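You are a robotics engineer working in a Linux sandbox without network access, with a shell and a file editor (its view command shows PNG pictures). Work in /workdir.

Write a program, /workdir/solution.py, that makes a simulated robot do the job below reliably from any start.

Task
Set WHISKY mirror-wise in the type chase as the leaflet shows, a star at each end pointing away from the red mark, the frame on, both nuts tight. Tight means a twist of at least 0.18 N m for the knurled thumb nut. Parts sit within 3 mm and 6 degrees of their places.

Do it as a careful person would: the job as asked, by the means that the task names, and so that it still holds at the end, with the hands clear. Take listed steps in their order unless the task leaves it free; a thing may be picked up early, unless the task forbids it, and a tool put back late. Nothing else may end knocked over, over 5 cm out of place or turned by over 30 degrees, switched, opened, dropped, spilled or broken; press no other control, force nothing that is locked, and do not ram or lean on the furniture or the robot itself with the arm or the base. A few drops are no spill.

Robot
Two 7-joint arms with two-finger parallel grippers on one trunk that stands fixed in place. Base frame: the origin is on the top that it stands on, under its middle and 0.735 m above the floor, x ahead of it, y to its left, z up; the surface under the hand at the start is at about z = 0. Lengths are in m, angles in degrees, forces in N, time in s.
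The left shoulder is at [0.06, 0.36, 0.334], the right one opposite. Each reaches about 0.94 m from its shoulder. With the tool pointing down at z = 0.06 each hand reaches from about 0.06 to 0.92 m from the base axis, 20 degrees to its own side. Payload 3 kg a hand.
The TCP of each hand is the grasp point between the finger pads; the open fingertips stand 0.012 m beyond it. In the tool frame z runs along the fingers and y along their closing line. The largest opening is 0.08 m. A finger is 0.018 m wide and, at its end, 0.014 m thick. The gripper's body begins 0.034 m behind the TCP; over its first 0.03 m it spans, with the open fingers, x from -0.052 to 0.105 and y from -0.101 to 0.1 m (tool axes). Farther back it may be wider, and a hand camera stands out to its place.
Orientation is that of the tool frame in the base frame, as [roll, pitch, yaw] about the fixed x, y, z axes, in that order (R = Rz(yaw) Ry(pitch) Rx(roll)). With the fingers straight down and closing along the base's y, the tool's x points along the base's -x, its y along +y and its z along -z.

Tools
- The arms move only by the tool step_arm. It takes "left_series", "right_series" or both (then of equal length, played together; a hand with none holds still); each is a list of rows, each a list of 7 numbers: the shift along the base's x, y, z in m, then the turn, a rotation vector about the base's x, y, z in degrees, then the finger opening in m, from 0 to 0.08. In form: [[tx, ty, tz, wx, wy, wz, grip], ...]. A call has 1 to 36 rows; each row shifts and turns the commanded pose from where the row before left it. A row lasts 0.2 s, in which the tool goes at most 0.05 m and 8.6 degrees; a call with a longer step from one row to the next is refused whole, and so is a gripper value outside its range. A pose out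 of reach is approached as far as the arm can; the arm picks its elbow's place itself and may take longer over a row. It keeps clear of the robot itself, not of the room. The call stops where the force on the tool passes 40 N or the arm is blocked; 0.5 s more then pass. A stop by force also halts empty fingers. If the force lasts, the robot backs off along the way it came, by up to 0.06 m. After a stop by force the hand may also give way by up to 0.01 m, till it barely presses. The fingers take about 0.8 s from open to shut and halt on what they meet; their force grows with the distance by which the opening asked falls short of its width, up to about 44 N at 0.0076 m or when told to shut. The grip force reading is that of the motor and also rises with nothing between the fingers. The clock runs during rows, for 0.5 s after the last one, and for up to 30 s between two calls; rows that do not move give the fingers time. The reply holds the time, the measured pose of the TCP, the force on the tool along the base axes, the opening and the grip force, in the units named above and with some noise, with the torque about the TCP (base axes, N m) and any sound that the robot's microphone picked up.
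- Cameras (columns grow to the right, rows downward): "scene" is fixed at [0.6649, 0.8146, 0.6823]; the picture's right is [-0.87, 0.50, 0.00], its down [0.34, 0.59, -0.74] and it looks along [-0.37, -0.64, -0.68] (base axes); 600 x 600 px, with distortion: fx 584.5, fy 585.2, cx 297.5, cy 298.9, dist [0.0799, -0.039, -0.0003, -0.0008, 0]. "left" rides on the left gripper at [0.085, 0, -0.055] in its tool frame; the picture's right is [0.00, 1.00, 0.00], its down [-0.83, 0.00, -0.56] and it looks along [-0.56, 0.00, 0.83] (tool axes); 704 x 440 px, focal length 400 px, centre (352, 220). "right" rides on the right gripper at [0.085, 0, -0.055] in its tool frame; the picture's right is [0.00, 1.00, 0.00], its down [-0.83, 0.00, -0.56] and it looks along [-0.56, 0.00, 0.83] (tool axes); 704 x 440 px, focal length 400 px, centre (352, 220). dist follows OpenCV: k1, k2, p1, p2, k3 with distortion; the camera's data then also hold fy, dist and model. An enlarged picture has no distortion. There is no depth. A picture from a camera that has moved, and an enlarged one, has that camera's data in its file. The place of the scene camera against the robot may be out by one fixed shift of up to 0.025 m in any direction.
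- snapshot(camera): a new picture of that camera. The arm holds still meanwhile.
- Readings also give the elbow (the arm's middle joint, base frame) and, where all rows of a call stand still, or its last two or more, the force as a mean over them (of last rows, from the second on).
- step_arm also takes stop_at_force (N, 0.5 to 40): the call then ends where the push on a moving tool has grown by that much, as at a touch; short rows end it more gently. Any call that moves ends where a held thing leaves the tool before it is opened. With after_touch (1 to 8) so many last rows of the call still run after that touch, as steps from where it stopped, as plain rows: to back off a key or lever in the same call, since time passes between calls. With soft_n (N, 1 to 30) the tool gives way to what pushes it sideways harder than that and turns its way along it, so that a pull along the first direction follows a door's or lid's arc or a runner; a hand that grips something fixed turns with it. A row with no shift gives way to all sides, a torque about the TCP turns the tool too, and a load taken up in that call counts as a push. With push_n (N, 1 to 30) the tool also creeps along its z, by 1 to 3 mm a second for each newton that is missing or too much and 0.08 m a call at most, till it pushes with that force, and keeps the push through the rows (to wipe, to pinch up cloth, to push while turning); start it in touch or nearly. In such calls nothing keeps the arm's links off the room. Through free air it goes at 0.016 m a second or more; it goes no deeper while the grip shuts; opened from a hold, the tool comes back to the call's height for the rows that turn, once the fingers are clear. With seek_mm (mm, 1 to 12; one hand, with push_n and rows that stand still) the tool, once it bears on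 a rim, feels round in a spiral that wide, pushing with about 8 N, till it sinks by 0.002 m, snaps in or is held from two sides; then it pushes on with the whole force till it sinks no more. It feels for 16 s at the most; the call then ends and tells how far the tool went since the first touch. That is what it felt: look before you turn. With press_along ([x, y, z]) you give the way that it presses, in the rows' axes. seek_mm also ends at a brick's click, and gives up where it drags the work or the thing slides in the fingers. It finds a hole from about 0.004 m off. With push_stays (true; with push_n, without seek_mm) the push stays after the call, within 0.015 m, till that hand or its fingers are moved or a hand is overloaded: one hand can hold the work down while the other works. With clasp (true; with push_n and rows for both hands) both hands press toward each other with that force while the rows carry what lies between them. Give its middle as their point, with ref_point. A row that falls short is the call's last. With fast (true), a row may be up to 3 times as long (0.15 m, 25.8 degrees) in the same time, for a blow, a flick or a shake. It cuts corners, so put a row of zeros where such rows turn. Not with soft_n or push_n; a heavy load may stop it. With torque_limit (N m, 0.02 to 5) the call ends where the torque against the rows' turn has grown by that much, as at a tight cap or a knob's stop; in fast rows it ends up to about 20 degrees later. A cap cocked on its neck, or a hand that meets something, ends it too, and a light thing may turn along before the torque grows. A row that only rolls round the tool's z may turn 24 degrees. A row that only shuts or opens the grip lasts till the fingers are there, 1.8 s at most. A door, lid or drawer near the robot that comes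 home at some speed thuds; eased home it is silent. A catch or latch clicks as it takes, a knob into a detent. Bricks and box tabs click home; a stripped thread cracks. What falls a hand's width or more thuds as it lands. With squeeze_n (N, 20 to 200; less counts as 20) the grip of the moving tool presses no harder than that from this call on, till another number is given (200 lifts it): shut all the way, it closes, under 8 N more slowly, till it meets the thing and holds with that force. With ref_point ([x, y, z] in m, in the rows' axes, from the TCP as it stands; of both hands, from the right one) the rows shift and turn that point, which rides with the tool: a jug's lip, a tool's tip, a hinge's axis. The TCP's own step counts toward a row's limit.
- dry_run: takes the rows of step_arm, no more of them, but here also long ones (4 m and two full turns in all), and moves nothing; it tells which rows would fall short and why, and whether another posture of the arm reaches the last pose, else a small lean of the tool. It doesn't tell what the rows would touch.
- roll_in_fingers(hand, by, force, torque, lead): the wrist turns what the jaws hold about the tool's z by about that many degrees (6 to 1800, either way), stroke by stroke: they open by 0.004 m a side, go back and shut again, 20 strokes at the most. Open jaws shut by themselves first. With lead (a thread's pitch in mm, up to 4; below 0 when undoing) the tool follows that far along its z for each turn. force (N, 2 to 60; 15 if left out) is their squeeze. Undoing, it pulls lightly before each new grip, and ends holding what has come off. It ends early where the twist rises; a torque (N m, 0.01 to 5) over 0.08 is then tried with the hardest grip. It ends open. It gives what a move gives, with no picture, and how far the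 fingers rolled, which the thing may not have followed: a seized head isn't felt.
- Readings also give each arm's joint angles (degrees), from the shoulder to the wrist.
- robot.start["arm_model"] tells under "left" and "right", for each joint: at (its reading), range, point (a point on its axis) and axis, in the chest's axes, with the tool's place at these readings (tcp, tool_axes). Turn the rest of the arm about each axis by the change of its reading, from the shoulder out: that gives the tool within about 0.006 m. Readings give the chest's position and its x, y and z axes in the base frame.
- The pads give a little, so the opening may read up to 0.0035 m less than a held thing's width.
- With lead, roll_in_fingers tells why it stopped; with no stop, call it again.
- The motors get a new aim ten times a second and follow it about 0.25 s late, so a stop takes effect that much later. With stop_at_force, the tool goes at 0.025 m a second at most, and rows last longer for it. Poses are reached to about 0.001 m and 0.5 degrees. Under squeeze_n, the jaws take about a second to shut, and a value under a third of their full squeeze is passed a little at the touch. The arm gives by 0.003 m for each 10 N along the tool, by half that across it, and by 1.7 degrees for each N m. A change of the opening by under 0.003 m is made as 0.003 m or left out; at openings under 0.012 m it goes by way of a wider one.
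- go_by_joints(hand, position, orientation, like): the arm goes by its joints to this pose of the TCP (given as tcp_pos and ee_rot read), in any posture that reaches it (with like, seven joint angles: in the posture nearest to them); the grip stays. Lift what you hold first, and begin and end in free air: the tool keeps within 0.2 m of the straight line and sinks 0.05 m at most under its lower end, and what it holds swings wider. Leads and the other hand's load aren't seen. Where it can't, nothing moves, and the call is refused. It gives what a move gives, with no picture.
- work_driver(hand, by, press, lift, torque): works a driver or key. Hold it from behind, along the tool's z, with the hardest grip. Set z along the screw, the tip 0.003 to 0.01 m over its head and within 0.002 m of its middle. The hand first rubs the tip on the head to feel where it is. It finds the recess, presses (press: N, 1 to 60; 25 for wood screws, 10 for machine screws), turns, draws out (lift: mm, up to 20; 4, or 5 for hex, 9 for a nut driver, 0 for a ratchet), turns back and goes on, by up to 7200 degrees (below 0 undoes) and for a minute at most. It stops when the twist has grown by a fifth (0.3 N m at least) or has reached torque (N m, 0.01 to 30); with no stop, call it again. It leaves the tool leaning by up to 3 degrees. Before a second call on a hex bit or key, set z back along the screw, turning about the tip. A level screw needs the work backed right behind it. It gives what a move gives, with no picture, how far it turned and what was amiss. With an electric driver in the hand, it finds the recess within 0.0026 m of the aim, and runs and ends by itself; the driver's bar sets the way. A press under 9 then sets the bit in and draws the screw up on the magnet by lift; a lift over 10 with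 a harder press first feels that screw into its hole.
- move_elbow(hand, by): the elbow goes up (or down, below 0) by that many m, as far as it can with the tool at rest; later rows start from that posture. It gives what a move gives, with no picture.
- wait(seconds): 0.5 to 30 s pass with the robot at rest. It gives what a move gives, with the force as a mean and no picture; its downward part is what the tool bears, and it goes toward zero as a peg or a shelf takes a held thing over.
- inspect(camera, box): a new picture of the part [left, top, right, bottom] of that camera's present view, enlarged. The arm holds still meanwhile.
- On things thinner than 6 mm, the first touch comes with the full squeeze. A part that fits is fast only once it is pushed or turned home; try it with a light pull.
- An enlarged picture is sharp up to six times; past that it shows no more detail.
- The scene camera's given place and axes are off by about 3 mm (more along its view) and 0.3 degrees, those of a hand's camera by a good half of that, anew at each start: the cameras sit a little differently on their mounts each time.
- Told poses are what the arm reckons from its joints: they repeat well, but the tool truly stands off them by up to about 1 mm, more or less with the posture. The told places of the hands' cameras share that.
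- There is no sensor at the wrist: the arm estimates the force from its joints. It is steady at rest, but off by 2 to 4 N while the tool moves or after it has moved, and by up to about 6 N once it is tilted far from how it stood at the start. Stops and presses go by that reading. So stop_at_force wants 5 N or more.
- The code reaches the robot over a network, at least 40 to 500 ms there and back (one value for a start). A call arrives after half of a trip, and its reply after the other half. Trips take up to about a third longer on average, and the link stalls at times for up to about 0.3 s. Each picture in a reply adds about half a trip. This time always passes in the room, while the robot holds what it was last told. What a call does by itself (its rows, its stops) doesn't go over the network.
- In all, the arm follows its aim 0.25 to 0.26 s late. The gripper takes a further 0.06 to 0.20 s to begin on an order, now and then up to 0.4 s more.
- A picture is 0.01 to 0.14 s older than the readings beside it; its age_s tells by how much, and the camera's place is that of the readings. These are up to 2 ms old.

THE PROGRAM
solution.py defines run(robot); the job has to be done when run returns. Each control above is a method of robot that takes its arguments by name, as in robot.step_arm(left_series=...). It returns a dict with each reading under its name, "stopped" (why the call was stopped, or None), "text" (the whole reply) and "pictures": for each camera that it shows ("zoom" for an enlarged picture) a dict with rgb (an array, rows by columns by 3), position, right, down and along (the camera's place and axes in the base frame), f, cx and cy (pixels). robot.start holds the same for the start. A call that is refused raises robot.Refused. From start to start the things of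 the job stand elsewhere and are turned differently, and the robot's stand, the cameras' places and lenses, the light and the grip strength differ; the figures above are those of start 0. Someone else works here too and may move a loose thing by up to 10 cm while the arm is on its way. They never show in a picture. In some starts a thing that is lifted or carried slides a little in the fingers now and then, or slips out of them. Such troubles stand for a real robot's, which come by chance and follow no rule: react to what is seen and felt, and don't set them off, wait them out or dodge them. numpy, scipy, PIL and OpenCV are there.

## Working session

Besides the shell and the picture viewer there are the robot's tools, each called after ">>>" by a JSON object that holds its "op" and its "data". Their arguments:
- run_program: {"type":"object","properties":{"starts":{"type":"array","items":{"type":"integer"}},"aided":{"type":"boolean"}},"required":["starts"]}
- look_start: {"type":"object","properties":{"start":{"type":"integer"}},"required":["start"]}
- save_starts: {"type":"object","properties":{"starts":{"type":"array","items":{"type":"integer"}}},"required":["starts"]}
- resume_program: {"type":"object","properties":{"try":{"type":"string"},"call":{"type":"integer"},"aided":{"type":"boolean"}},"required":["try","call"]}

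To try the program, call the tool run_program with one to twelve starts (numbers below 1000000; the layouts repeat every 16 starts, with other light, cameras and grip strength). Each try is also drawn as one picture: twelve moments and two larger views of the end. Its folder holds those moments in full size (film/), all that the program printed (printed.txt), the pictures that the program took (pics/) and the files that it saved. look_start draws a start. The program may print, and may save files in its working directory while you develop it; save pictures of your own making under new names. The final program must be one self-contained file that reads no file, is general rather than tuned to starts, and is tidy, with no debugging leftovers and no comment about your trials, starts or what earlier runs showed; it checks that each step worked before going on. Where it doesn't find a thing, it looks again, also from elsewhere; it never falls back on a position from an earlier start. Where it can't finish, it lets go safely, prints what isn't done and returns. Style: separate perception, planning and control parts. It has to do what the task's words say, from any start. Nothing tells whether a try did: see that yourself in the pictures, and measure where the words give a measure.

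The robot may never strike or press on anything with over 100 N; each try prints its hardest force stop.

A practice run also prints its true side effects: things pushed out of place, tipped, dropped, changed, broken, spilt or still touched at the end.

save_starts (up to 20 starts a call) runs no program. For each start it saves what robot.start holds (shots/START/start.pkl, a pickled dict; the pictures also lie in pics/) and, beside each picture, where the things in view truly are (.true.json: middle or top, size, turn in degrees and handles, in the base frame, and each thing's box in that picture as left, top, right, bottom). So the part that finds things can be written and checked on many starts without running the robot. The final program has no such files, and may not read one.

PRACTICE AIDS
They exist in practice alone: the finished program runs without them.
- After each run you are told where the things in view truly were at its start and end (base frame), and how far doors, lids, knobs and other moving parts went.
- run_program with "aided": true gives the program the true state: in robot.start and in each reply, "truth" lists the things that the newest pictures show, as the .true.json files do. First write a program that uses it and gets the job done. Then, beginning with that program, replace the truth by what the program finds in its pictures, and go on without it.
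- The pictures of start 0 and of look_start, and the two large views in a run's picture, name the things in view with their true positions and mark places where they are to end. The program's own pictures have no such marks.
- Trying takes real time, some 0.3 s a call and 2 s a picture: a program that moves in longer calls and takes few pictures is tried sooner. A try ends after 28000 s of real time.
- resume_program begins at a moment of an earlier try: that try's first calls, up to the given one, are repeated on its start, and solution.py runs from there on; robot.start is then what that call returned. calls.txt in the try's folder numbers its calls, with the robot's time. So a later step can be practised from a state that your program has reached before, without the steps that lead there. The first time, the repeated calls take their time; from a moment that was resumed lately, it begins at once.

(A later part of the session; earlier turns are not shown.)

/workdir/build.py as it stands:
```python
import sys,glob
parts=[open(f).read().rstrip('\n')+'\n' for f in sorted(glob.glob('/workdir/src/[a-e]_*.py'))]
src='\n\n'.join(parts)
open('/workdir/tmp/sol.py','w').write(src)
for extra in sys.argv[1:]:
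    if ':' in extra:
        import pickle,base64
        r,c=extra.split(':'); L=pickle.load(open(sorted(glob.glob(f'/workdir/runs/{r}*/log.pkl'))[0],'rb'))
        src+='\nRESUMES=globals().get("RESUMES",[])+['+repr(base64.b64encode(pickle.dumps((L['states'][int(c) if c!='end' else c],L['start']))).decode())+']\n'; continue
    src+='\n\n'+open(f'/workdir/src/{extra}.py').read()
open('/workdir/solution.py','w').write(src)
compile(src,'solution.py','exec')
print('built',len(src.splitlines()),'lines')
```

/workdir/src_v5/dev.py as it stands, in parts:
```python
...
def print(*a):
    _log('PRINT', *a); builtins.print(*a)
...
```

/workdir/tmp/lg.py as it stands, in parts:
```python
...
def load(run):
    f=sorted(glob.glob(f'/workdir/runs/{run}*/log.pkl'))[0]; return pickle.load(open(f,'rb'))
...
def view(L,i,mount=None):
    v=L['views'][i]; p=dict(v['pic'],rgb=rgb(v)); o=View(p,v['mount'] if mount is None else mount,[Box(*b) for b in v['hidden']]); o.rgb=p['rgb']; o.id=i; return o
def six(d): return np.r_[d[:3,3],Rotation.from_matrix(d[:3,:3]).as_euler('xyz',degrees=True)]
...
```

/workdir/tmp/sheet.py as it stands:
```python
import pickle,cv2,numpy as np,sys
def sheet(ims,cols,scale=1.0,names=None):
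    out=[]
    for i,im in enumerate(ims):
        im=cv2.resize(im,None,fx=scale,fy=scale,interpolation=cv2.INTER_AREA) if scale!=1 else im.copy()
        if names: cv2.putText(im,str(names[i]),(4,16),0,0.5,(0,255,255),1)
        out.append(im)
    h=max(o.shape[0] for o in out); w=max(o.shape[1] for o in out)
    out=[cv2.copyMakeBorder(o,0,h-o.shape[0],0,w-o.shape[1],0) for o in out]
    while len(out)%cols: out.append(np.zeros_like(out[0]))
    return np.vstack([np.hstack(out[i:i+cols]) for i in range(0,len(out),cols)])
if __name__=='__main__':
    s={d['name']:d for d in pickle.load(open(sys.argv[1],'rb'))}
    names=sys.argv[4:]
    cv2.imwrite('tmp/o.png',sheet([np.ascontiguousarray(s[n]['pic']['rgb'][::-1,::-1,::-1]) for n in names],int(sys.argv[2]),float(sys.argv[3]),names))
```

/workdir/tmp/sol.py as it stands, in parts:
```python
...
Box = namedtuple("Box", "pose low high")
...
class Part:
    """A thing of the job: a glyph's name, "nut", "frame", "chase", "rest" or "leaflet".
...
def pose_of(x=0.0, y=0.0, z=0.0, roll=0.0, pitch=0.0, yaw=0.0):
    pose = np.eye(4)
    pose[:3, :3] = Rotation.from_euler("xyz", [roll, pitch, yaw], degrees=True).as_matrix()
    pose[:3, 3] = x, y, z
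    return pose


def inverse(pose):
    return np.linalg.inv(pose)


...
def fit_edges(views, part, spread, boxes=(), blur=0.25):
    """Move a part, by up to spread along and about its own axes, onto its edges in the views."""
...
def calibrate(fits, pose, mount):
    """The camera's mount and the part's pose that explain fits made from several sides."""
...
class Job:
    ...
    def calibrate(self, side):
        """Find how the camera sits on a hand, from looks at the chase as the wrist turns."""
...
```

```bash
cd /workdir; cat src/e_job.py
```

```text
# ======================================================================================
# The job
# ======================================================================================

# Where a hand waits: its bearing and distance from the shoulder, and its height.
PARKING = {"left": (50.0, 420.0, 450.0), "right": (25.0, 330.0, 480.0)}

# Places for a hand's camera, high over the top: the hand, x, y, heading and pitch. The first
# four are always visited, the others while something is missing.
SURVEY = [("left", 380, 270, -45, 0), ("left", 260, 150, -45, CAMERA_DOWN),
          ("left", 380, 270, -45, CAMERA_DOWN), ("left", 500, 390, -45, CAMERA_DOWN),
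          ("left", 370, 540, 20, CAMERA_DOWN), ("right", 250, -60, 55, CAMERA_DOWN),
          ("right", 290, 200, 70, CAMERA_DOWN), ("left", 580, 500, 15, CAMERA_DOWN),
          ("left", 200, 640, 60, CAMERA_DOWN)]
TRIES = 7
NUT_OPENING = 2 * NUT_RADIUS + 7
TIGHT, FIRM = 0.2, 0.35    # N m: the twist that a nut must bear, and the one that it is then given
JAMMED = 0.5               # N m, as the arm reads it while it turns


class Job:
    def __init__(self, robot):
        readings = dict(robot.start)
        self.hands = {side: Hand(robot, side, readings) for side in ("left", "right")}
        self.arms = {side: hand.arm for side, hand in self.hands.items()}
        self.scene = Scene([arm.shoulder for arm in self.arms.values()])
        self.hand = self.hands["right"]    # the hand at work
        self.doubts, self.Refused = [], robot.Refused

    def missing(self):
        """The parts that are not yet in the chase, each at its place there."""
        return plan_members()[len(self.scene.chase.members) if self.scene.chase else 0:]

    # ---- Getting about

    def travel(self, goal, then=()):
        """Go to a pose by a free way, from which the arm can also go on to some further poses."""
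        hand = self.hand
        routes = plan_routes(hand.arm, self.scene, hand.pose, hand.read("joint angles")[6], goal,
                             max(hand.width, hand.opening), hand.held)
        for legs in routes:
            if hand.can_follow([pose for leg in legs for pose in leg[1:]] + list(then)):
                return hand.go_by(legs)
        raise NoWay(f"the {hand.side} hand has no free way")

    def park(self):
        bearing, radius, height = PARKING[self.hand.side]
        spot = pose_of(*self.hand.arm.shoulder[:2], height, yaw=bearing) @ pose_of(x=radius)
        self.travel(tool_pose(spot[:3, 3], bearing))

    def use(self, side):
        """Make room for one hand by parking the other."""
        if self.hand.side != side:
            self.park()
            self.hand = self.hands[side]
        return self.hand

    # ---- Looking

    def survey(self):
        """Look over the top till all that is still needed has been found."""
        scene, views, found = self.scene, [], []
        for place in SURVEY:
            with suppress(NoWay):
                side, x, y, heading, pitch = place
                hand = self.use(side)
                hand.opening = 80.0
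                self.travel(camera_over(x, y, 450, heading, pitch))
                views.append(hand.look_sharply() if pitch else hand.look())
                found += find_types(views[-1]) + find_nuts(views[-1]) if pitch else []
            if len(views) == 4:
                scene.loose = []
            if len(views) == 4 or len(views) > 4 and not (scene.chase and scene.leaflet):
                self.locate_fixtures(views)
            if len(views) >= 4 and scene.chase and scene.leaflet:
                self.take_stock(views, found, 0.7 if place == SURVEY[-1] else 0.8)
                if not self.lost():
                    break
        if len(views) < 4:
            raise Setback("the top could not be looked over")
        if not (scene.chase and scene.leaflet):
            raise Setback("the chase or the leaflet was not found")
        scene.standing += [part.pose[:2, 3] for part in scene.loose if not part.fallen]

    def lost(self):
        """The kinds of the parts that are still needed and are not known to lie anywhere."""
        return (Counter(part.kind for part in self.missing())
                - Counter(part.kind for part in self.scene.loose))

    def locate_fixtures(self, views):
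        """Find the leaflet and the chase. The next part may have dropped into its place there."""
        scene = self.scene
        members = scene.chase.members if scene.chase else ()
        chase = confirm(views, scene.chase, (6, 6, 0, 0, 0, 2.5)) if members else None
        chase = chase or find_chase(views)
        scene.leaflet = scene.leaflet or find_leaflet(views)
        if chase:
            scene.chase = chase = replace(chase, members=members)
            for part in self.missing()[:1]:
                part = find_in_place(views, Part(part.kind, chase.pose @ part.pose), scene.boxes())
                if part:
                    chase.members += (Part(part.kind, inverse(chase.pose) @ part.pose),)

    def take_stock(self, views, found, least):
        """Note where the loose parts are. A fallen one needs some least score to be believed."""
        scene = self.scene
        sharp = [view for view in views[1:] if view.calibrated]
        scene.loose = [part for part in scene.loose if part.kind == "frame"]
        scene.loose += [part for part in distinct(scene.strangers(found))
                        if not is_upside_down(views, part)]
        frame = find_frame(views) if self.lost()["frame"] else None
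        if frame:
            scene.rest = scene.rest or Part("rest", at_height(frame.pose, 0))
            scene.loose.append(find_fallen_frame(sharp, scene.parts(), frame) if sharp else frame)
        wanted = self.lost() - Counter(["frame"])
        if sharp and wanted:
            scene.loose += find_fallen(sharp, scene.parts(), wanted, least)

    def calibrate(self, side):
        """Find how the camera sits on a hand, from looks at the chase as the wrist turns."""
        hand, chase, fits = self.use(side), self.scene.chase, []
        for tool in plan_looks(hand.arm, chase.pose):
            self.travel(tool)
            fits.append(fit_edges([hand.look()], Part("chase", chase.pose), (9, 9, 3, 0.5, 0.5, 1.5),
                                  all_boxes(members_of(chase))))
            if fits[-1].support[1] < 0.3:
                raise Setback("the chase is not where it was")
        hand.mount, chase.pose = calibrate(fits, chase.pose, hand.mount)
        hand.calibrated = True

    def measure_chase(self, view, with_members=False):
        """The chase's pose as the arm reckons it in its present posture."""
        chase, hidden = self.scene.chase, boxes_of(self.hand.load()) if self.hand.held else []
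        if not with_members:
            chase, hidden = Part("chase", chase.pose), hidden + all_boxes(members_of(chase))
        fit = fit_edges([view], chase, (4, 4, 1.5, 0, 0, 1.5), hidden)
        if fit.support[1] < 0.3:
            raise Setback("the chase is not where it was")
        self.scene.chase.pose = at_height(fit.pose, 0)
        return fit.pose

    def measure_load(self, view):
        """Find how the held part sits in the fingers; it may slide and turn between the pads."""
        hand, held = self.hand, self.hand.held
        spread = np.array((4, 1.5, 2, 0.5, 3, 1) if held.kind == "frame" else (4, 1.5, 4, 0, 4, 0))
        if abs(held.pose[1, 1]) < 0.7:
            spread = spread[[1, 0, 2, 4, 3, 5]]
        for scale in (1.0, 2.5):
            fit = fit_edges([view], hand.load(), scale * spread)
            if min(fit.support[:2]) > 0.3:
                held.pose = inverse(hand.pose) @ fit.pose
                return
        raise Setback(f"the {held.kind} has moved in the fingers")

    def measure_member(self, views, chase, member, spread=(3, 2, 0, 0, 0, 3), least=0.3):
        """Correct a part's pose in the chase; the answer is whether it was seen there."""
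        others = [other for other in self.scene.chase.members if other is not member]
        hidden = all_boxes([Part("chase", chase), *members_of(Part("chase", chase, members=others))])
        fit = fit_edges(views, Part(member.kind, chase @ member.pose), spread, hidden)
        if fit.support[1] > least:
            member.pose = inverse(chase) @ fit.pose
        return fit.support[1] > least

    def check_way_down(self, view, tool, opening):
        """Make sure that nothing has been put where the hand is about to go."""
        strangers = self.scene.strangers(find_types(view) + find_nuts(view))
        if gap_between(transform(tool, hand_points(round(opening))), all_boxes(strangers)) < 2:
            raise Setback("something has been moved into the hand's way")

    # ---- Taking parts

    def take(self, part, grasp):
        hand, grip = self.use(grasp.side), grasp.grip
        if not hand.calibrated:
            self.calibrate(grasp.side)
        hand.opening = grip.opening
        tool = grasp.pose @ grip.aim
        self.travel(at_height(tool, HOVER), then=[tool])
        view = hand.look()
        pose = (measure_fallen(view, part, self.scene.boxes(but=[part])) if part.fallen
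                else measure_upright(view, Part(part.kind, grasp.pose)))
        if pose is None:
            raise Setback(f"the {part.kind} is not where it was")
        part.pose, tool = pose, pose @ grip.aim
        self.check_way_down(view, tool, hand.opening)
        hand.follow([[hand.pose, at_height(tool, max(70, tool[2, 3] + 25))]])
        if not hand.feel_to(tool, 5.0, 10.0):
            hand.settle(tool, 0.4, 0.6, 2)
        elif not part.fallen or hand.pose[2, 3] > tool[2, 3] + 4:
            raise Setback(f"the fingers met something beside the {part.kind}")
        hand.shut()
        if not (hand.width > 5 if part.fallen else -3.0 < hand.width - grip.width < 1.5):
            hand.open(grip.opening)
            raise Setback(f"the fingers did not get the {part.kind}")
        hand.held = Part(part.kind, inverse(grip.hold), fallen=part.fallen)
        hand.held_width = min(hand.width, grip.width)
        self.scene.loose.remove(part)
        hand.lift()

    def carry_to_free_spot(self, place):
        """Bring the load over a spot where it can be left; the answer is the tool's pose there."""
        hand = self.hand
        for tool in plan_set_downs(self.arms, self.scene, hand.side, hand.held, place):
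            with suppress(NoWay):
                self.travel(at_height(tool, HOVER), then=[tool])
                return tool
        raise Stuck(f"there is no room to set the {hand.held.kind} down")

    def set_down(self, place=None):
        """Leave the load on a free spot, from which it can be taken straight to its place."""
        hand, held = self.hand, self.hand.held
        for _ in range(3):
            hand.lift()
            with suppress(Setback):
                self.measure_load(hand.look())
            tool = self.carry_to_free_spot(place)
            force = 8.0 + abs(pitch_of(tool)) / 12    # a tipped hand reads its force less well
            if not (hand.feel_to(raised(tool, 12), 5.0, force)
                    and hand.feel_to(raised(tool, 12), 2.0, force + 4)):
                break
            self.scene.loose.append(Part("obstacle", pose_of(*tool[:2, 3])))
        hand.feel_to(raised(tool, -1.0), 2.0, force)
        if held.fallen:
            self.scene.tried.append(tool)
        else:
            self.scene.loose.append(standing(held, hand.pose))
        hand.open(hand.width + 16)
        hand.lift()

    def take_any(self, kind, place):
        """Take a part of some kind, or else one that is in its way.

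        The answer is whether it can go to the place as it is held.
        """
        for part, grasp in plan_pick(self.arms, self.scene, kind, place):
            with suppress(NoWay):
                self.take(part, grasp)
                return grasp.direct
        raise Setback(f"no {kind} was found that a hand can take")

    def fetch(self, kind, place):
        """Get a part into a hand, and bring it over its place in the chase."""
        for _ in range(5):
            if self.take_any(kind, place):
                tool = self.scene.chase.pose @ place @ inverse(self.hand.held.pose)
                with suppress(NoWay):
                    self.travel(at_height(tool, HOVER), then=[tool])
                    return self.hand
            held = self.hand.held
            self.set_down(place if held.kind == kind else None)
            if held.fallen:
                self.survey()
        raise Setback(f"the {kind} could not be taken squarely")

    def aim(self, place):
        """Look at the load and at the chase; the answer is the tool's pose that seats the load."""
        view, held = self.hand.look(), self.hand.held
        self.measure_load(view)
        if not is_well_held(held.kind, inverse(held.pose)):
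            raise Setback(f"the {held.kind} has slid in the fingers")
        chase = self.measure_chase(view, with_members=held.kind == "frame")
        return chase @ place @ inverse(held.pose)

    def shifted(self, tool, x=0.0, y=0.0, z=0.0):
        """A pose moved along the chase's axes."""
        return pose_of(*self.scene.chase.pose[:3, :3] @ (x, y, z)) @ tool

    def let_go(self, place):
        """Release the load, and check from above that it sits in its place."""
        hand, member = self.hand, Part(self.hand.held.kind, place)
        hand.open(hand.width + 14)
        hand.lift()
        view = hand.look()
        if not self.measure_member([view], self.measure_chase(view), member, (6, 2, 0, 0, 0, 3)):
            raise Setback(f"the {member.kind} does not sit in its place")
        self.scene.chase.members += (member,)

    # ---- The steps

    def set_type(self, kind, place):
        """Lower a type beside its neighbour, and slide it up against it."""
        index = len(self.scene.chase.members)
        hand, rim = self.fetch(kind, place), CHASE[2] - POCKET_FLOOR + 2.5
        gap = 0.6 if index == len(LINE) - 1 else 2.0
        slack = 0.0
        if index:
            slack = max(slack, (slot_of(index - 1) - self.scene.chase.members[-1].pose)[0, 3])
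        if hand.feel_to(self.shifted(self.aim(place), x=-4.0 - slack, z=rim), 5.0):
            raise Setback(f"the {kind} met something over the chase")
        for number in range(4):
            tool = self.aim(place)
            if number or slack > gap:
                hand.feel_to(self.shifted(tool, x=0.7, z=rim), 0.6)    # this closes up the line
            hand.feel_to(self.shifted(tool, x=-gap, z=rim), 1.0)
            hand.settle(self.shifted(tool, x=-gap, z=rim), 0.4)
            hand.feel_to(self.shifted(tool, x=-gap, z=1.5), 1.5)
            if number and hand.pose[2, 3] > tool[2, 3] + 5:
                hand.seek(2.0)
            if hand.pose[2, 3] < tool[2, 3] + 5:
                return self.seat_type(place, tool, gap)
            hand.lift(tool[2, 3] + rim + 1)
        raise Setback(f"the {kind} does not go into the pocket")

    def seat_type(self, place, tool, gap):
        """Square a type up in the pocket, slide it to its place, and let it go."""
        hand = self.hand
        height = hand.pose[2, 3] - tool[2, 3]
        height = 1.5 if abs(height - 1.5) < 0.4 else height + 1.0    # clear of the floor
        hand.settle(self.shifted(tool, x=-gap, z=height), 0.25, rounds=6)
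        hand.feel_to(self.shifted(tool, x=1.0 if gap > 1 else -gap, z=height - 0.8), 0.6)
        self.let_go(place)

    def check_line(self):
        """Measure the types, which the frame has to pass."""
        hand, chase = self.hand, self.scene.chase
        hand.opening = 80.0
        views = [tool_pose(chase.pose[:3, 3], yaw_of(chase.pose) + turn) for turn in (0, 180)]
        self.travel(at_height(max(views, key=hand.arm.room) @ pose_of(x=FRAME_GRIP_X), HOVER + 10))
        view = hand.look()
        pose = self.measure_chase(view)
        for member in chase.members:
            self.measure_member([view], pose, member)

    def set_frame(self, place):
        self.check_line()
        hand, over = self.fetch("frame", place), POCKET_FLOOR + GLYPH_TOP - FRAME_SEAT
        if hand.feel_to(raised(self.aim(place), over + 3), 5.0):
            raise Setback("the frame met something over the chase")
        for along in (0, 0, -0.5, 0.5, -1, 1):
            tool = self.shifted(self.aim(place), x=along)
            hand.settle(raised(tool, over), 0.2, 0.15, 8)
            hand.feel_to(raised(tool, -1), 1.5)
            if hand.pose[2, 3] < tool[2, 3] + 1.5:
                return self.let_go(place)
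            hand.feel_to(raised(tool, over + 1), 3.0, 20.0)
        raise Setback("the frame does not go over the types")

    def put_on_nut(self, place):
        """Lower a nut over a stud till it bears on the thread, and give it a first turn."""
        hand, over = self.fetch("nut", place), STUD_TOP - NUT_SEAT
        if hand.feel_to(raised(self.aim(place), over + 16), 5.0):
            raise Setback("the nut met something over the chase")
        for _ in range(3):
            tool = self.aim(place)
            hand.feel_to(raised(tool, over + 1.5), 4.0)
            hand.settle(raised(tool, over + 1.5), 0.3, 1.0, 3)
            hand.feel_to(raised(tool, 3), 1.0, 6.0)
            if hand.pose[2, 3] > tool[2, 3] + over - 4.5:
                hand.seek(3.0)
            self.measure_load(hand.look())
            nut = Part("nut", inverse(self.scene.chase.pose) @ hand.load().pose)
            if apart(nut.pose, place) < 6 and nut.pose[2, 3] < STUD_TOP - 4:
                hand.twist(STROKE / 2, 8.0, JAMMED, sink=0.5)
                hand.open(NUT_OPENING)
                nut.pose = at_height(place, nut.pose[2, 3])
                self.face_nut(nut)
                self.scene.chase.members += (nut,)
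                return
            hand.lift(tool[2, 3] + over + 16)
        raise Setback("the nut does not go over the stud")

    def face_nut(self, nut):
        """Set the open fingers round a nut on its stud; the answer is its height over its seat."""
        hand, chase = self.hand, self.scene.chase
        heading = min((yaw_of(chase.pose) + turn for turn in (0, 180)),
                      key=lambda heading: abs(wrap(heading - heading_of(hand.pose))))
        hand.follow([[hand.pose, tool_pose(hand.pose[:3, 3], heading)]])
        view = hand.look()
        if not self.measure_member([view], self.measure_chase(view), nut, (0.5, 0.5, 3, 1, 1, 0)):
            raise Setback("the nut is not on its stud")
        nut.pose = pose_of(np.sign(nut.pose[0, 3]) * STUD_X, 0, nut.pose[2, 3])
        hand.feel_to(tool_pose((chase.pose @ nut.pose)[:3, 3] + (0, 0, NUT_GRIP), heading), 1.0)
        return nut.pose[2, 3] - NUT_SEAT

    def run_nut_down(self, nut):
        """Turn a nut with a light grip till it is near its seat, pressing on it if it idles."""
        hand, height, idle, sink = self.hand, self.face_nut(nut), 0, 1.0
        start = heading_of(hand.pose) + STROKE / 2
        while height > 0.9 and idle < 3:
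            count = int(np.clip(round((height - 0.3) / NUT_PITCH * 360 / STROKE), 2, 5))
            for stroke in range(count):
                hand.regrip(start, NUT_OPENING, rise=sink * (stroke > 0))
                if hand.twist(STROKE, 8.0 if sink else 16.0, JAMMED, sink):
                    break
            hand.open(NUT_OPENING)
            before, height = height, self.face_nut(nut)
            idle = idle + 1 if before - height < 0.08 * count else 0
            sink = 1.0 * (idle > 0)
        if height > 2.0:
            raise Setback("the nut does not run down its stud")

    def tighten_nut(self):
        """Run the newest nut down, and tighten it with the hardest grip."""
        nut, chase = self.scene.chase.members[-1], self.scene.chase
        if apart(self.hand.pose, chase.pose @ nut.pose) > 5:
            side, tool = plan_nut_grip(self.arms, chase.pose @ nut.pose)
            self.use(side).opening = NUT_OPENING
            self.travel(at_height(tool, HOVER), then=[tool])
        self.run_nut_down(nut)
        hand = self.hand
        start = tool_pose(hand.pose[:3, 3], heading_of(hand.pose) + STROKE / 2 - 2)

        def stroke(torque):
            hand.follow([[hand.pose, start]])
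            return hand.tighten(STROKE - 5, torque)

        tight = any(stroke(TIGHT) for _ in range(10))
        tight = stroke(FIRM) or stroke(FIRM) or tight
        if not tight or self.face_nut(nut) > 1.5:
            self.doubts.append("a nut may not be tight")
        hand.lift()

    def fit(self, count):
        """Bring the next part to its place, unless the chase already holds so many."""
        if len(self.scene.chase.members) >= count:
            return
        part = self.missing()[0]
        if part.kind == "frame":
            self.set_frame(part.pose)
        elif part.kind == "nut":
            self.put_on_nut(part.pose)
        else:
            self.set_type(part.kind, part.pose)

    # ---- The whole

    def recover(self):
        """After a setback: free the hand, and see anew where everything is."""
        if self.hand.held:
            self.set_down()
        self.hand.open(max(self.hand.opening, self.hand.width + 8))
        self.hand.lift()
        self.survey()

    def attempt(self, step, *arguments):
        for number in range(TRIES):
            try:
                if number:
                    self.recover()
                return step(*arguments)
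            except (Setback, self.Refused) as setback:
                print(f"Setback: {setback}.")
        raise Stuck("too many setbacks")

    def leave(self):
        """Let go of any load where it can stand, and take the hand away."""
        with suppress(Setback, Stuck, self.Refused):
            if self.hand.held:
                self.set_down()
        with suppress(Setback, self.Refused):
            self.hand.lift()
            self.park()

    def do(self):
        steps = [("finding the parts", self.survey), ("checking the camera", self.calibrate, "left")]
        for count, part in enumerate(plan_members(), 1):
            steps += [(f"fitting part {count} ({part.kind})", self.fit, count)]
            steps += [(f"tightening part {count}", self.tighten_nut)] * (part.kind == "nut")
        try:
            while steps:
                self.attempt(*steps[0][1:])
                steps.pop(0)
        except Stuck as reason:
            self.doubts.append(f"{reason}; not done: {', '.join(step[0] for step in steps)}")
        self.leave()
        print(f"Unfinished: {'; '.join(self.doubts)}." if self.doubts else
              "Done: the line is set, the frame is on and both nuts are tight.")


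def run(robot):
    Job(robot).do()
```

```bash
cd /workdir; cat tmp/lg.py; cat tmp/st.py; cat tmp/t14.py; for d in runs/042_*; do echo $d; grep -E 'calibrate|mount' $d/log.txt | grep -v '^#' | cut -c1-200; done
```

```text
import sys,pickle,glob; sys.path.insert(0,'/workdir/tmp')
import sol
from sol import *
from sheet import sheet
np.set_printoptions(precision=2,suppress=True,linewidth=200)
def load(run):
    f=sorted(glob.glob(f'/workdir/runs/{run}*/log.pkl'))[0]; return pickle.load(open(f,'rb'))
def rgb(v): return cv2.imdecode(np.frombuffer(v['pic']['png'],np.uint8),1)
def view(L,i,mount=None):
    v=L['views'][i]; p=dict(v['pic'],rgb=rgb(v)); o=View(p,v['mount'] if mount is None else mount,[Box(*b) for b in v['hidden']]); o.rgb=p['rgb']; o.id=i; return o
def six(d): return np.r_[d[:3,3],Rotation.from_matrix(d[:3,:3]).as_euler('xyz',degrees=True)]
def part_of(f,key='pose'):
    p=Part(f['kind'],f[key])
    if f.get('members'): p.members=[Part(*m) for m in f['members']]
    return p
def refit(L,k,**kw):
    f=L['fits'][k]; V=[view(L,i) for i in f['views']]
    return V,fit_edges(V,part_of(f),kw.pop('spread',f['spread']),[Box(*b) for b in f['boxes']],**{**f['kw'],**kw})
def overlay(v,fit,scale=1):
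    im=cv2.resize(np.ascontiguousarray(v.rgb[...,::-1]),None,fx=scale,fy=scale,interpolation=cv2.INTER_CUBIC)
    for vv,local,t,n,w in fit.matches:
        if vv is not v: continue
        for u,ww in zip(v.project(transform(fit.pose,local))[0],w):
            cv2.circle(im,tuple(np.rint(((u+.5)*scale-.5)*16).astype(int)),20,(0,255,0) if ww>0.4 else (0,0,255),-1,cv2.LINE_AA,4)
    return np.ascontiguousarray(im[::-1,::-1])
def tname(t):
    n=t['name']
    if 'star' in n and 'type' in n: return 'star'
    if 'letter' in n: return n.split()[2].upper()
    for k in('rest','chase','frame','nut','leaflet'):
        if k in n: return k
def tpose(t):
    k=tname(t); p=pose_of(t['centre'][0]*1e3,t['centre'][1]*1e3,t['foot_top_z'][0]*1e3,yaw=t['yaw'])
    return p@pose_of(y={'chase':-11,'leaflet':-96.5}.get(k,0))
if __name__=='__main__':
    L=load(sys.argv[1]); ims=[]; names=[]
    for a in sys.argv[4:]:
        if a[0]=='v': ims.append(np.ascontiguousarray(rgb(L['views'][int(a[1:])])[::-1,::-1,::-1]))
        else:
            V,f=refit(L,int(a)); ims.append(overlay(V[0],f)); print(a,six(inverse(L['fits'][int(a)]['pose'])@f.pose),f.support)
        names.append(a)
    cv2.imwrite('/workdir/tmp/o.png',sheet(ims,int(sys.argv[2]),float(sys.argv[3]),names))
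from lg import *
def part_(f): return f and Part(f[0],f[1],f[2],tuple(map(part_,f[3])),*f[4:])
class FakeRobot:
    Refused=Exception
def job_at(L,n):
    st=L['states'][n]; start=dict(L['start']); start['pictures']={k:dict(f=f,rgb=np.zeros((440,704,3))) for k,f in start['pictures'].items()}
    r=FakeRobot(); r.start=start; j=Job(r); s=j.scene
    s.chase,s.leaflet,s.rest,s.loose,s.standing=part_(st['chase']),part_(st['leaflet']),part_(st['rest']),[part_(p) for p in st['loose']],st['standing']
    for k,h in j.hands.items(): vars(h).update(st['hands'][k],held=part_(st['hands'][k]['held']))
    return j
from st import *
import time
for r in sys.argv[1:]:
    L=load(r); j=job_at(L,'end'); s=j.scene
    p=[p for p in s.loose if p.kind=='frame'][0]; t0=time.time()
    print(r,p.fallen,six(inverse(s.chase.pose)@p.pose),'rest',six(inverse(s.chase.pose)@s.rest.pose))
    G=plan_grasps(j.arms,s,p,plan_members()[8].pose); print(len(G),round(time.time()-t0,1))
    for g in G[:4]:
        t=g.pose@g.grip.aim
        print('  ',g.side,g.direct,six(inverse(s.chase.pose)@t),round(g.grip.opening),round(g.grip.cost),round(s.clearance(t,g.grip.opening,but=[p]),1),six(g.grip.hold))
    if G:
        s.loose.remove(p); g=G[0]; h=Part('frame',inverse(g.grip.hold)); t=next(plan_set_downs(j.arms,s,g.side,h,plan_members()[8].pose)); print('  set',six(inverse(s.chase.pose)@t@h.pose),round(time.time()-t0,1))
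runs/042_start32
   fit2 chase calibrate<attempt<do move [-1.13 -0.06  3.36  0.38  0.41  0.11] support [0.74 0.76 0.81 0.71 0.85 0.81] truth -2.9 -1.0 3.4 yaw -0.1 tilt 0
   fit3 chase calibrate<attempt<do move [ 0.74 -1.34  3.14 -0.52  0.16  0.15] support [0.79 0.6  0.62 0.58 0.8  0.74] truth -1.0 -2.3 3.1 yaw -0.0 tilt 0
   fit4 chase calibrate<attempt<do move [ 1.61 -0.08  3.21  0.53 -0.05  0.06] support [0.6  0.7  0.69 0.65 0.73 0.81] truth -0.1 -1.0 3.2 yaw -0.1 tilt 0
   mount [ 0.12 -1.02  3.49 -0.17 -0.05 -0.03]
   fit5 chase calibrate<take<take_any move [ 1.35  1.8   1.69 -0.1   0.15 -0.31] support [0.71 0.76 0.82 0.69 0.88 0.81] truth 0.0 1.2 1.7 yaw -0.4 tilt 0
   fit6 chase calibrate<take<take_any move [-0.58  1.37  1.06  0.3  -0.02 -0.18] support [0.53 0.7  0.66 0.66 0.65 0.79] truth -1.9 0.8 1.1 yaw -0.3 tilt 0
   fit7 chase calibrate<take<take_any move [-1.   -0.63  1.4  -0.37  0.17 -0.35] support [0.67 0.83 0.81 0.7  0.86 0.86] truth -2.3 -1.2 1.4 yaw -0.4 tilt 0
   mount [0.72 0.32 1.88 0.03 0.16 0.14]
runs/042_start33
   fit2 chase calibrate<attempt<do move [-0.18  0.13 -2.06  0.4   0.18  0.07] support [0.73 0.77 0.78 0.71 0.78 0.83] truth -1.3 0.0 -2.1 yaw 0.4 tilt 0
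   fit3 chase calibrate<attempt<do move [-0.73  0.03 -2.1   0.08  0.08  0.05] support [0.81 0.67 0.68 0.76 0.75 0.72] truth -1.8 -0.1 -2.1 yaw 0.4 tilt 0
   fit4 chase calibrate<attempt<do move [-0.96 -0.54 -2.22  0.43  0.04  0.03] support [0.68 0.72 0.75 0.68 0.79 0.77] truth -2.0 -0.7 -2.2 yaw 0.4 tilt 0
   mount [-0.18  0.6  -1.88 -0.08 -0.06 -0.04]
   fit5 chase calibrate<take<take_any move [ 2.06 -0.72  1.32  0.02  0.03 -0.35] support [0.71 0.69 0.77 0.63 0.85 0.73] truth 0.6 -1.2 1.3 yaw 0.0 tilt 0
   fit6 chase calibrate<take<take_any move [ 1.61  1.18  1.61  0.51  0.16 -0.3 ] support [0.61 0.73 0.72 0.66 0.7  0.74] truth 0.1 0.6 1.6 yaw 0.1 tilt 0
   fit7 chase calibrate<take<take_any move [-0.01  1.03  1.34 -0.05  0.24 -0.25] support [0.72 0.75 0.7  0.65 0.71 0.81] truth -1.5 0.5 1.3 yaw 0.1 tilt 0
   mount [-1.3  -0.41  1.82 -0.18  0.12  0.12]
runs/042_start34
   fit2 chase calibrate<attempt<do move [1.25 1.32 1.13 0.16 0.13 0.01] support [0.78 0.82 0.81 0.75 0.83 0.87] truth -0.4 0.7 1.1 yaw 0.0 tilt 0
   fit3 chase calibrate<attempt<do move [ 0.44 -0.77  0.97 -0.36 -0.08 -0.02] support [0.84 0.62 0.66 0.64 0.8  0.71] truth -1.2 -1.3 1.0 yaw -0.0 tilt 0
   fit4 chase calibrate<attempt<do move [ 2.38 -2.01  1.57  0.03 -0.15 -0.07] support [0.66 0.76 0.78 0.72 0.87 0.84] truth 0.7 -2.6 1.6 yaw -0.1 tilt 0
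   mount [-1.76 -0.24  1.12 -0.02  0.02  0.04]
   fit12 chase calibrate<take<take_any move [-2.84 -0.37  1.83 -0.21  0.62  0.15] support [0.86 0.71 0.81 0.67 0.82 0.69] truth -2.6 -0.9 1.8 yaw 0.1 tilt 0
   fit13 chase calibrate<take<take_any move [-1.86 -0.28  3.3  -0.33  0.39  0.09] support [0.55 0.65 0.63 0.59 0.57 0.66] truth -1.6 -0.8 3.3 yaw 0.0 tilt 0
   fit14 chase calibrate<take<take_any move [-0.   -1.1   1.88 -0.77 -0.43  0.51] support [0.8  0.71 0.73 0.61 0.68 0.67] truth 0.2 -1.7 1.9 yaw 0.5 tilt 0
   mount [-0.51 -1.05  2.03  0.32  0.29  0.16]
runs/042_start35
   fit2 chase calibrate<attempt<do move [-1.27  0.65 -1.46  0.27  0.42  0.11] support [0.72 0.72 0.81 0.65 0.84 0.79] truth -1.0 -0.9 -1.5 yaw -0.2 tilt 0
   fit3 chase calibrate<attempt<do move [ 0.85  0.78 -1.15 -0.12  0.17  0.1 ] support [0.81 0.58 0.65 0.67 0.76 0.62] truth 1.1 -0.8 -1.2 yaw -0.2 tilt 0
   fit4 chase calibrate<attempt<do move [ 0.42  3.66 -2.25  0.45  0.07  0.13] support [0.76 0.58 0.67 0.53 0.69 0.66] truth 0.7 2.1 -2.3 yaw -0.2 tilt 0
   mount [ 1.74  1.16 -0.22 -0.26 -0.09 -0.1 ]
   fit5 chase calibrate<take<take_any move [-0.32 -0.08  1.49 -0.13 -0.03 -0.15] support [0.67 0.71 0.76 0.7  0.86 0.76] truth -0.8 0.7 1.5 yaw -0.3 tilt 0
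   fit6 chase calibrate<take<take_any move [ 1.2  -0.55  1.07  0.51  0.09 -0.15] support [0.84 0.75 0.79 0.74 0.83 0.76] truth 0.8 0.2 1.1 yaw -0.3 tilt 0
   fit7 chase calibrate<take<take_any move [ 2.27  0.78  0.69 -0.41  0.03 -0.15] support [0.7  0.8  0.79 0.7  0.84 0.81] truth 1.8 1.6 0.7 yaw -0.3 tilt 0
   mount [-0.85 -2.15 -0.1  -0.08  0.09  0.06]
runs/042_start36
   fit2 chase calibrate<attempt<do move [ 1.53 -0.14 -2.05  0.3   0.02 -0.  ] support [0.7  0.79 0.81 0.73 0.84 0.85] truth 2.3 1.1 -2.1 yaw -0.1 tilt 0
   fit3 chase calibrate<attempt<do move [-0.28  0.56 -2.1  -0.49 -0.07  0.  ] support [0.82 0.64 0.67 0.6  0.85 0.79] truth 0.4 1.8 -2.1 yaw -0.1 tilt 0
   fit4 chase calibrate<attempt<do move [-2.14 -1.04 -2.2   0.33 -0.02 -0.03] support [0.6  0.76 0.75 0.7  0.82 0.84] truth -1.4 0.2 -2.2 yaw -0.1 tilt 0
   mount [-0.73 -0.72 -2.9  -0.07  0.08  0.06]
   fit5 chase calibrate<take<take_any move [-0.97 -0.4   4.05 -0.14  0.7  -0.05] support [0.82 0.57 0.78 0.52 0.83 0.59] truth -0.2 -0.5 4.0 yaw -0.2 tilt 0
   fit6 chase calibrate<take<take_any move [ 0.84 -1.53  3.22 -1.98  0.16 -0.01] support [0.22 0.68 0.54 0.57 0.46 0.72] truth 1.6 -1.7 3.2 yaw -0.1 tilt 0
   fit7 chase calibrate<take<take_any move [ 3.64  0.43  4.37 -0.62 -0.02  0.04] support [0.35 0.69 0.58 0.55 0.7  0.63] truth 4.4 0.3 4.4 yaw -0.1 tilt 0
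   mount [-0.66 -1.23  2.7   0.74  0.07  0.1 ]
runs/042_start37
   fit2 chase calibrate<attempt<do move [ 1.46 -2.3  -2.48  0.33  0.28  0.14] support [0.79 0.77 0.86 0.72 0.89 0.84] truth 2.5 -1.8 -2.5 yaw 0.4 tilt 0
   fit3 chase calibrate<attempt<do move [ 0.32  1.42 -2.66 -0.01  0.21  0.13] support [0.82 0.63 0.68 0.68 0.82 0.72] truth 1.4 2.0 -2.7 yaw 0.4 tilt 0
   fit4 chase calibrate<attempt<do move [-4.66  1.9  -3.09  0.48  0.05  0.06] support [0.72 0.6  0.69 0.54 0.69 0.66] truth -3.6 2.4 -3.1 yaw 0.3 tilt 0
   mount [ 2.29 -1.02 -3.77 -0.05 -0.04 -0.14]
   fit5 chase calibrate<take<take_any move [ 2.31  0.2   1.61 -0.31 -0.02 -0.13] support [0.59 0.66 0.72 0.58 0.79 0.72] truth 1.4 -0.6 1.6 yaw 0.3 tilt 0
   fit6 chase calibrate<take<take_any move [ 1.03  2.39  2.35  0.58  0.06 -0.12] support [0.76 0.64 0.76 0.6  0.82 0.67] truth 0.1 1.6 2.4 yaw 0.3 tilt 0
   fit7 chase calibrate<take<take_any move [ 0.57  0.79 -0.7  -0.4  -0.45 -0.04] support [0.64 0.71 0.77 0.64 0.8  0.58] truth -0.4 -0.0 -0.7 yaw 0.4 tilt 0
   mount [-0.78 -0.07  2.27 -0.17  0.07  0.04]
runs/042_start38
   fit2 chase calibrate<attempt<do move [-0.4   2.4   0.9   0.52  0.35  0.01] support [0.65 0.76 0.7  0.66 0.67 0.81] truth -4.3 1.1 0.9 yaw -0.1 tilt 0
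   fit3 chase calibrate<attempt<do move [ 1.07 -2.27  0.91 -0.17  0.15  0.02] support [0.79 0.59 0.62 0.59 0.78 0.69] truth -2.9 -3.5 0.9 yaw -0.1 tilt 0
   fit4 chase calibrate<attempt<do move [ 6.12 -2.56  1.05  0.41 -0.03 -0.  ] support [0.61 0.77 0.74 0.72 0.8  0.82] truth 2.2 -3.8 1.0 yaw -0.2 tilt 0
   mount [-2.19  1.56  2.68 -0.21 -0.14 -0.03]
   fit5 chase calibrate<take<take_any move [-2.52 -1.05 -1.26 -0.16  0.61  0.  ] support [0.84 0.76 0.82 0.71 0.82 0.76] truth -2.8 -1.4 -1.3 yaw -0.2 tilt 0
   fit6 chase calibrate<take<take_any move [-0.32 -0.8   0.8   0.8   0.24  0.04] support [0.78 0.67 0.78 0.61 0.85 0.75] truth -0.6 -1.1 0.8 yaw -0.2 tilt 0
   fit7 chase calibrate<take<take_any move [ 1.49 -0.78  0.44 -0.18  0.36  0.  ] support [0.67 0.82 0.71 0.69 0.78 0.85] truth 1.2 -1.1 0.4 yaw -0.2 tilt 0
   mount [-0.57 -1.13 -0.47  0.02  0.2   0.17]
runs/042_start39
   fit2 chase calibrate<attempt<do move [ 3.14 -1.36  0.38  0.34  0.15  0.1 ] support [0.8  0.81 0.83 0.76 0.86 0.87] truth 2.8 0.5 0.4 yaw -0.3 tilt 0
   fit3 chase calibrate<attempt<do move [ 0.1   0.66  0.2  -0.02  0.05  0.1 ] support [0.84 0.67 0.7  0.74 0.81 0.75] truth -0.2 2.6 0.2 yaw -0.3 tilt 0
   fit4 chase calibrate<attempt<do move [-2.9  -1.34  0.29  0.35 -0.07  0.02] support [0.66 0.79 0.77 0.75 0.8  0.87] truth -3.3 0.6 0.3 yaw -0.4 tilt 0
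   mount [ 0.11 -2.84 -1.52 -0.03 -0.04 -0.03]
   fit5 chase calibrate<take<take_any move [-1.49 -2.55 -1.85 -0.4   0.37 -0.26] support [0.78 0.66 0.8  0.63 0.81 0.68] truth -1.8 -3.1 -1.8 yaw -0.6 tilt 0
   fit6 chase calibrate<take<take_any move [ 2.02 -0.74  0.54  0.59 -0.13 -0.11] support [0.75 0.7  0.76 0.68 0.8  0.75] truth 1.8 -1.3 0.5 yaw -0.4 tilt 0
   fit7 chase calibrate<take<take_any move [ 2.19  0.84  0.64  0.05  0.1  -0.11] support [0.77 0.8  0.8  0.71 0.87 0.84] truth 1.9 0.3 0.6 yaw -0.4 tilt 0
   mount [-1.08 -1.11 -0.45 -0.03 -0.11 -0.11]
```

```bash
cd /workdir; python3 build.py dev; cat > tmp/t16.py <<'EOF'
from lg import *
import time
def cal(V,pose,boxes,spreads,mount):
    sup=[]
    for sp in spreads:
        for v in V: v.mount=mount
        fits=[fit_edges([v],Part('chase',pose),sp,boxes) for v in V]
        mount,pose=calibrate(fits,pose,mount); sup=[f.support[:2].min() for f in fits]
    return mount,pose,sup
rng=np.random.default_rng(0)
S1=[(9,9,3,.5,.5,1.5)]
S2=[(10,10,8,.5,.5,1.5),(4,4,3,.5,.5,.5)]
S3=[(10,10,8,.5,.5,1.5),(5,5,4,.5,.5,.5),(1.5,1.5,1.5,.3,.3,.3)]
for d in sorted(glob.glob('/workdir/runs/042_*')):
    L=load(d.split('/')[-1]); F=[f for f in L['fits'] if f['who'].startswith('calibrate')]
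    for k in range(0,len(F),3):
        G=F[k:k+3]; V=[view(L,f['views'][0]) for f in G]; boxes=[Box(*b) for b in G[0]['boxes']]
        ref,rp,rs=cal(V,G[0]['pose'],boxes,S3,np.eye(4))
        print(d[-7:],k,'ref',six(ref),np.round(rs,2))
        for name,S in(('S1',S1),('S2',S2),('S3',S3)):
            errs=[];t0=time.time(); rng=np.random.default_rng(1)
            for n in range(3):
                m0=ref@pose_of(*rng.normal(size=3)*(2.5,2.5,4.5),*rng.normal(size=3)*0.2)
                m,p,s=cal(V,G[0]['pose'],boxes,S,m0); errs.append(np.linalg.norm(six(inverse(ref)@m)[:3]))
            print('    ',name,np.round(errs,2),round((time.time()-t0)/3,1))
EOF
python3 tmp/t16.py
```

```text
built 2271 lines
start32 0 ref [ 0.14 -1.03  3.55 -0.18 -0.05 -0.04] [0.73 0.59 0.57]
     S1 [0.47 0.48 0.17] 0.2
     S2 [0.08 0.09 0.16] 0.4
     S3 [0.03 0.08 0.18] 0.6
start32 3 ref [0.71 0.37 2.3  0.   0.17 0.18] [0.69 0.66 0.66]
     S1 [0.15 0.61 0.57] 0.2
     S2 [0.16 0.11 0.12] 0.4
     S3 [0.14 0.26 0.12] 0.6
start33 0 ref [-0.16  0.6  -1.88 -0.08 -0.07 -0.04] [0.72 0.67 0.67]
     S1 [0.04 0.08 0.14] 0.2
     S2 [0.01 0.09 0.13] 0.4
     S3 [0.01 0.1  0.12] 0.6
start33 3 ref [-1.19 -0.51  1.92 -0.21  0.08  0.12] [0.69 0.71 0.71]
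     S1 [0.04 0.07 0.13] 0.2
     S2 [0.02 0.11 0.1 ] 0.4
     S3 [0.02 0.13 0.09] 0.6
start34 0 ref [-1.83 -0.25  1.13 -0.02  0.04  0.01] [0.79 0.62 0.66]
     S1 [0.21 0.5  0.4 ] 0.2
     S2 [0.1  0.04 0.17] 0.4
     S3 [0.13 0.01 0.21] 0.6
start34 3 ref [-0.04 -2.48  3.61 -0.11  0.13  0.13] [0.65 0.65 0.75]
     S1 [0.04 0.62 1.18] 0.2
     S2 [0.03 0.71 0.09] 0.3
     S3 [0.06 0.06 0.06] 0.5
start35 0 ref [ 1.76  0.82 -0.33 -0.32 -0.12 -0.11] [0.72 0.59 0.58]
     S1 [0.06 0.41 0.47] 0.2
     S2 [0.01 0.22 0.06] 0.4
     S3 [0.17 0.24 0.07] 0.5
start35 3 ref [-0.89 -2.19 -0.1  -0.09  0.1   0.04] [0.68 0.75 0.7 ]
     S1 [0.13 0.1  0.24] 0.2
     S2 [0.13 0.08 0.24] 0.4
     S3 [0.19 0.11 0.18] 0.6
start36 0 ref [-0.76 -0.72 -2.91 -0.07  0.09  0.05] [0.71 0.64 0.59]
     S1 [0.06 0.05 0.18] 0.2
     S2 [0.04 0.05 0.18] 0.4
     S3 [0.08 0.05 0.18] 0.6
start36 3 ref [-0.42 -3.23  5.62  0.02 -0.    0.  ] [0.59 0.6  0.7 ]
     S1 [0.06 0.06 0.15] 0.2
     S2 [0.03 0.05 0.15] 0.4
     S3 [0.05 0.03 0.16] 0.6
start37 0 ref [ 2.39 -0.71 -4.04  0.05 -0.05 -0.3 ] [0.77 0.63 0.62]
     S1 [0.26 0.17 0.77] 0.2
     S2 [0.29 0.07 0.38] 0.4
     S3 [0.34 0.28 0.45] 0.6
start37 3 ref [-1.02 -0.64  2.63 -0.33  0.08  0.01] [0.61 0.64 0.68]
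     S1 [0.07 0.69 0.21] 0.2
     S2 [0.07 0.04 0.19] 0.4
     S3 [0.11 0.01 0.22] 0.6
start38 0 ref [-2.11  1.54  2.72 -0.22 -0.17 -0.01] [0.65 0.59 0.6 ]
     S1 [0.04 0.09 0.12] 0.2
     S2 [0.03 0.1  0.11] 0.3
     S3 [0.03 0.14 0.07] 0.5
start38 3 ref [-0.55 -1.1  -0.43  0.02  0.19  0.19] [0.75 0.68 0.63]
     S1 [0.07 0.11 0.4 ] 0.2
     S2 [0.05 0.15 0.08] 0.4
     S3 [0.58 0.16 0.56] 0.6
start39 0 ref [ 0.13 -2.88 -1.53 -0.04 -0.04 -0.03] [0.8  0.67 0.66]
     S1 [0.04 0.07 0.15] 0.2
     S2 [0.01 0.08 0.14] 0.4
     S3 [0.02 0.09 0.12] 0.6
start39 3 ref [-1.09 -1.41 -0.18 -0.12 -0.05 -0.11] [0.69 0.7  0.77]
     S1 [0.08 0.03 0.47] 0.2
     S2 [0.12 0.02 0.21] 0.4
     S3 [0.17 0.04 0.25] 0.6
```

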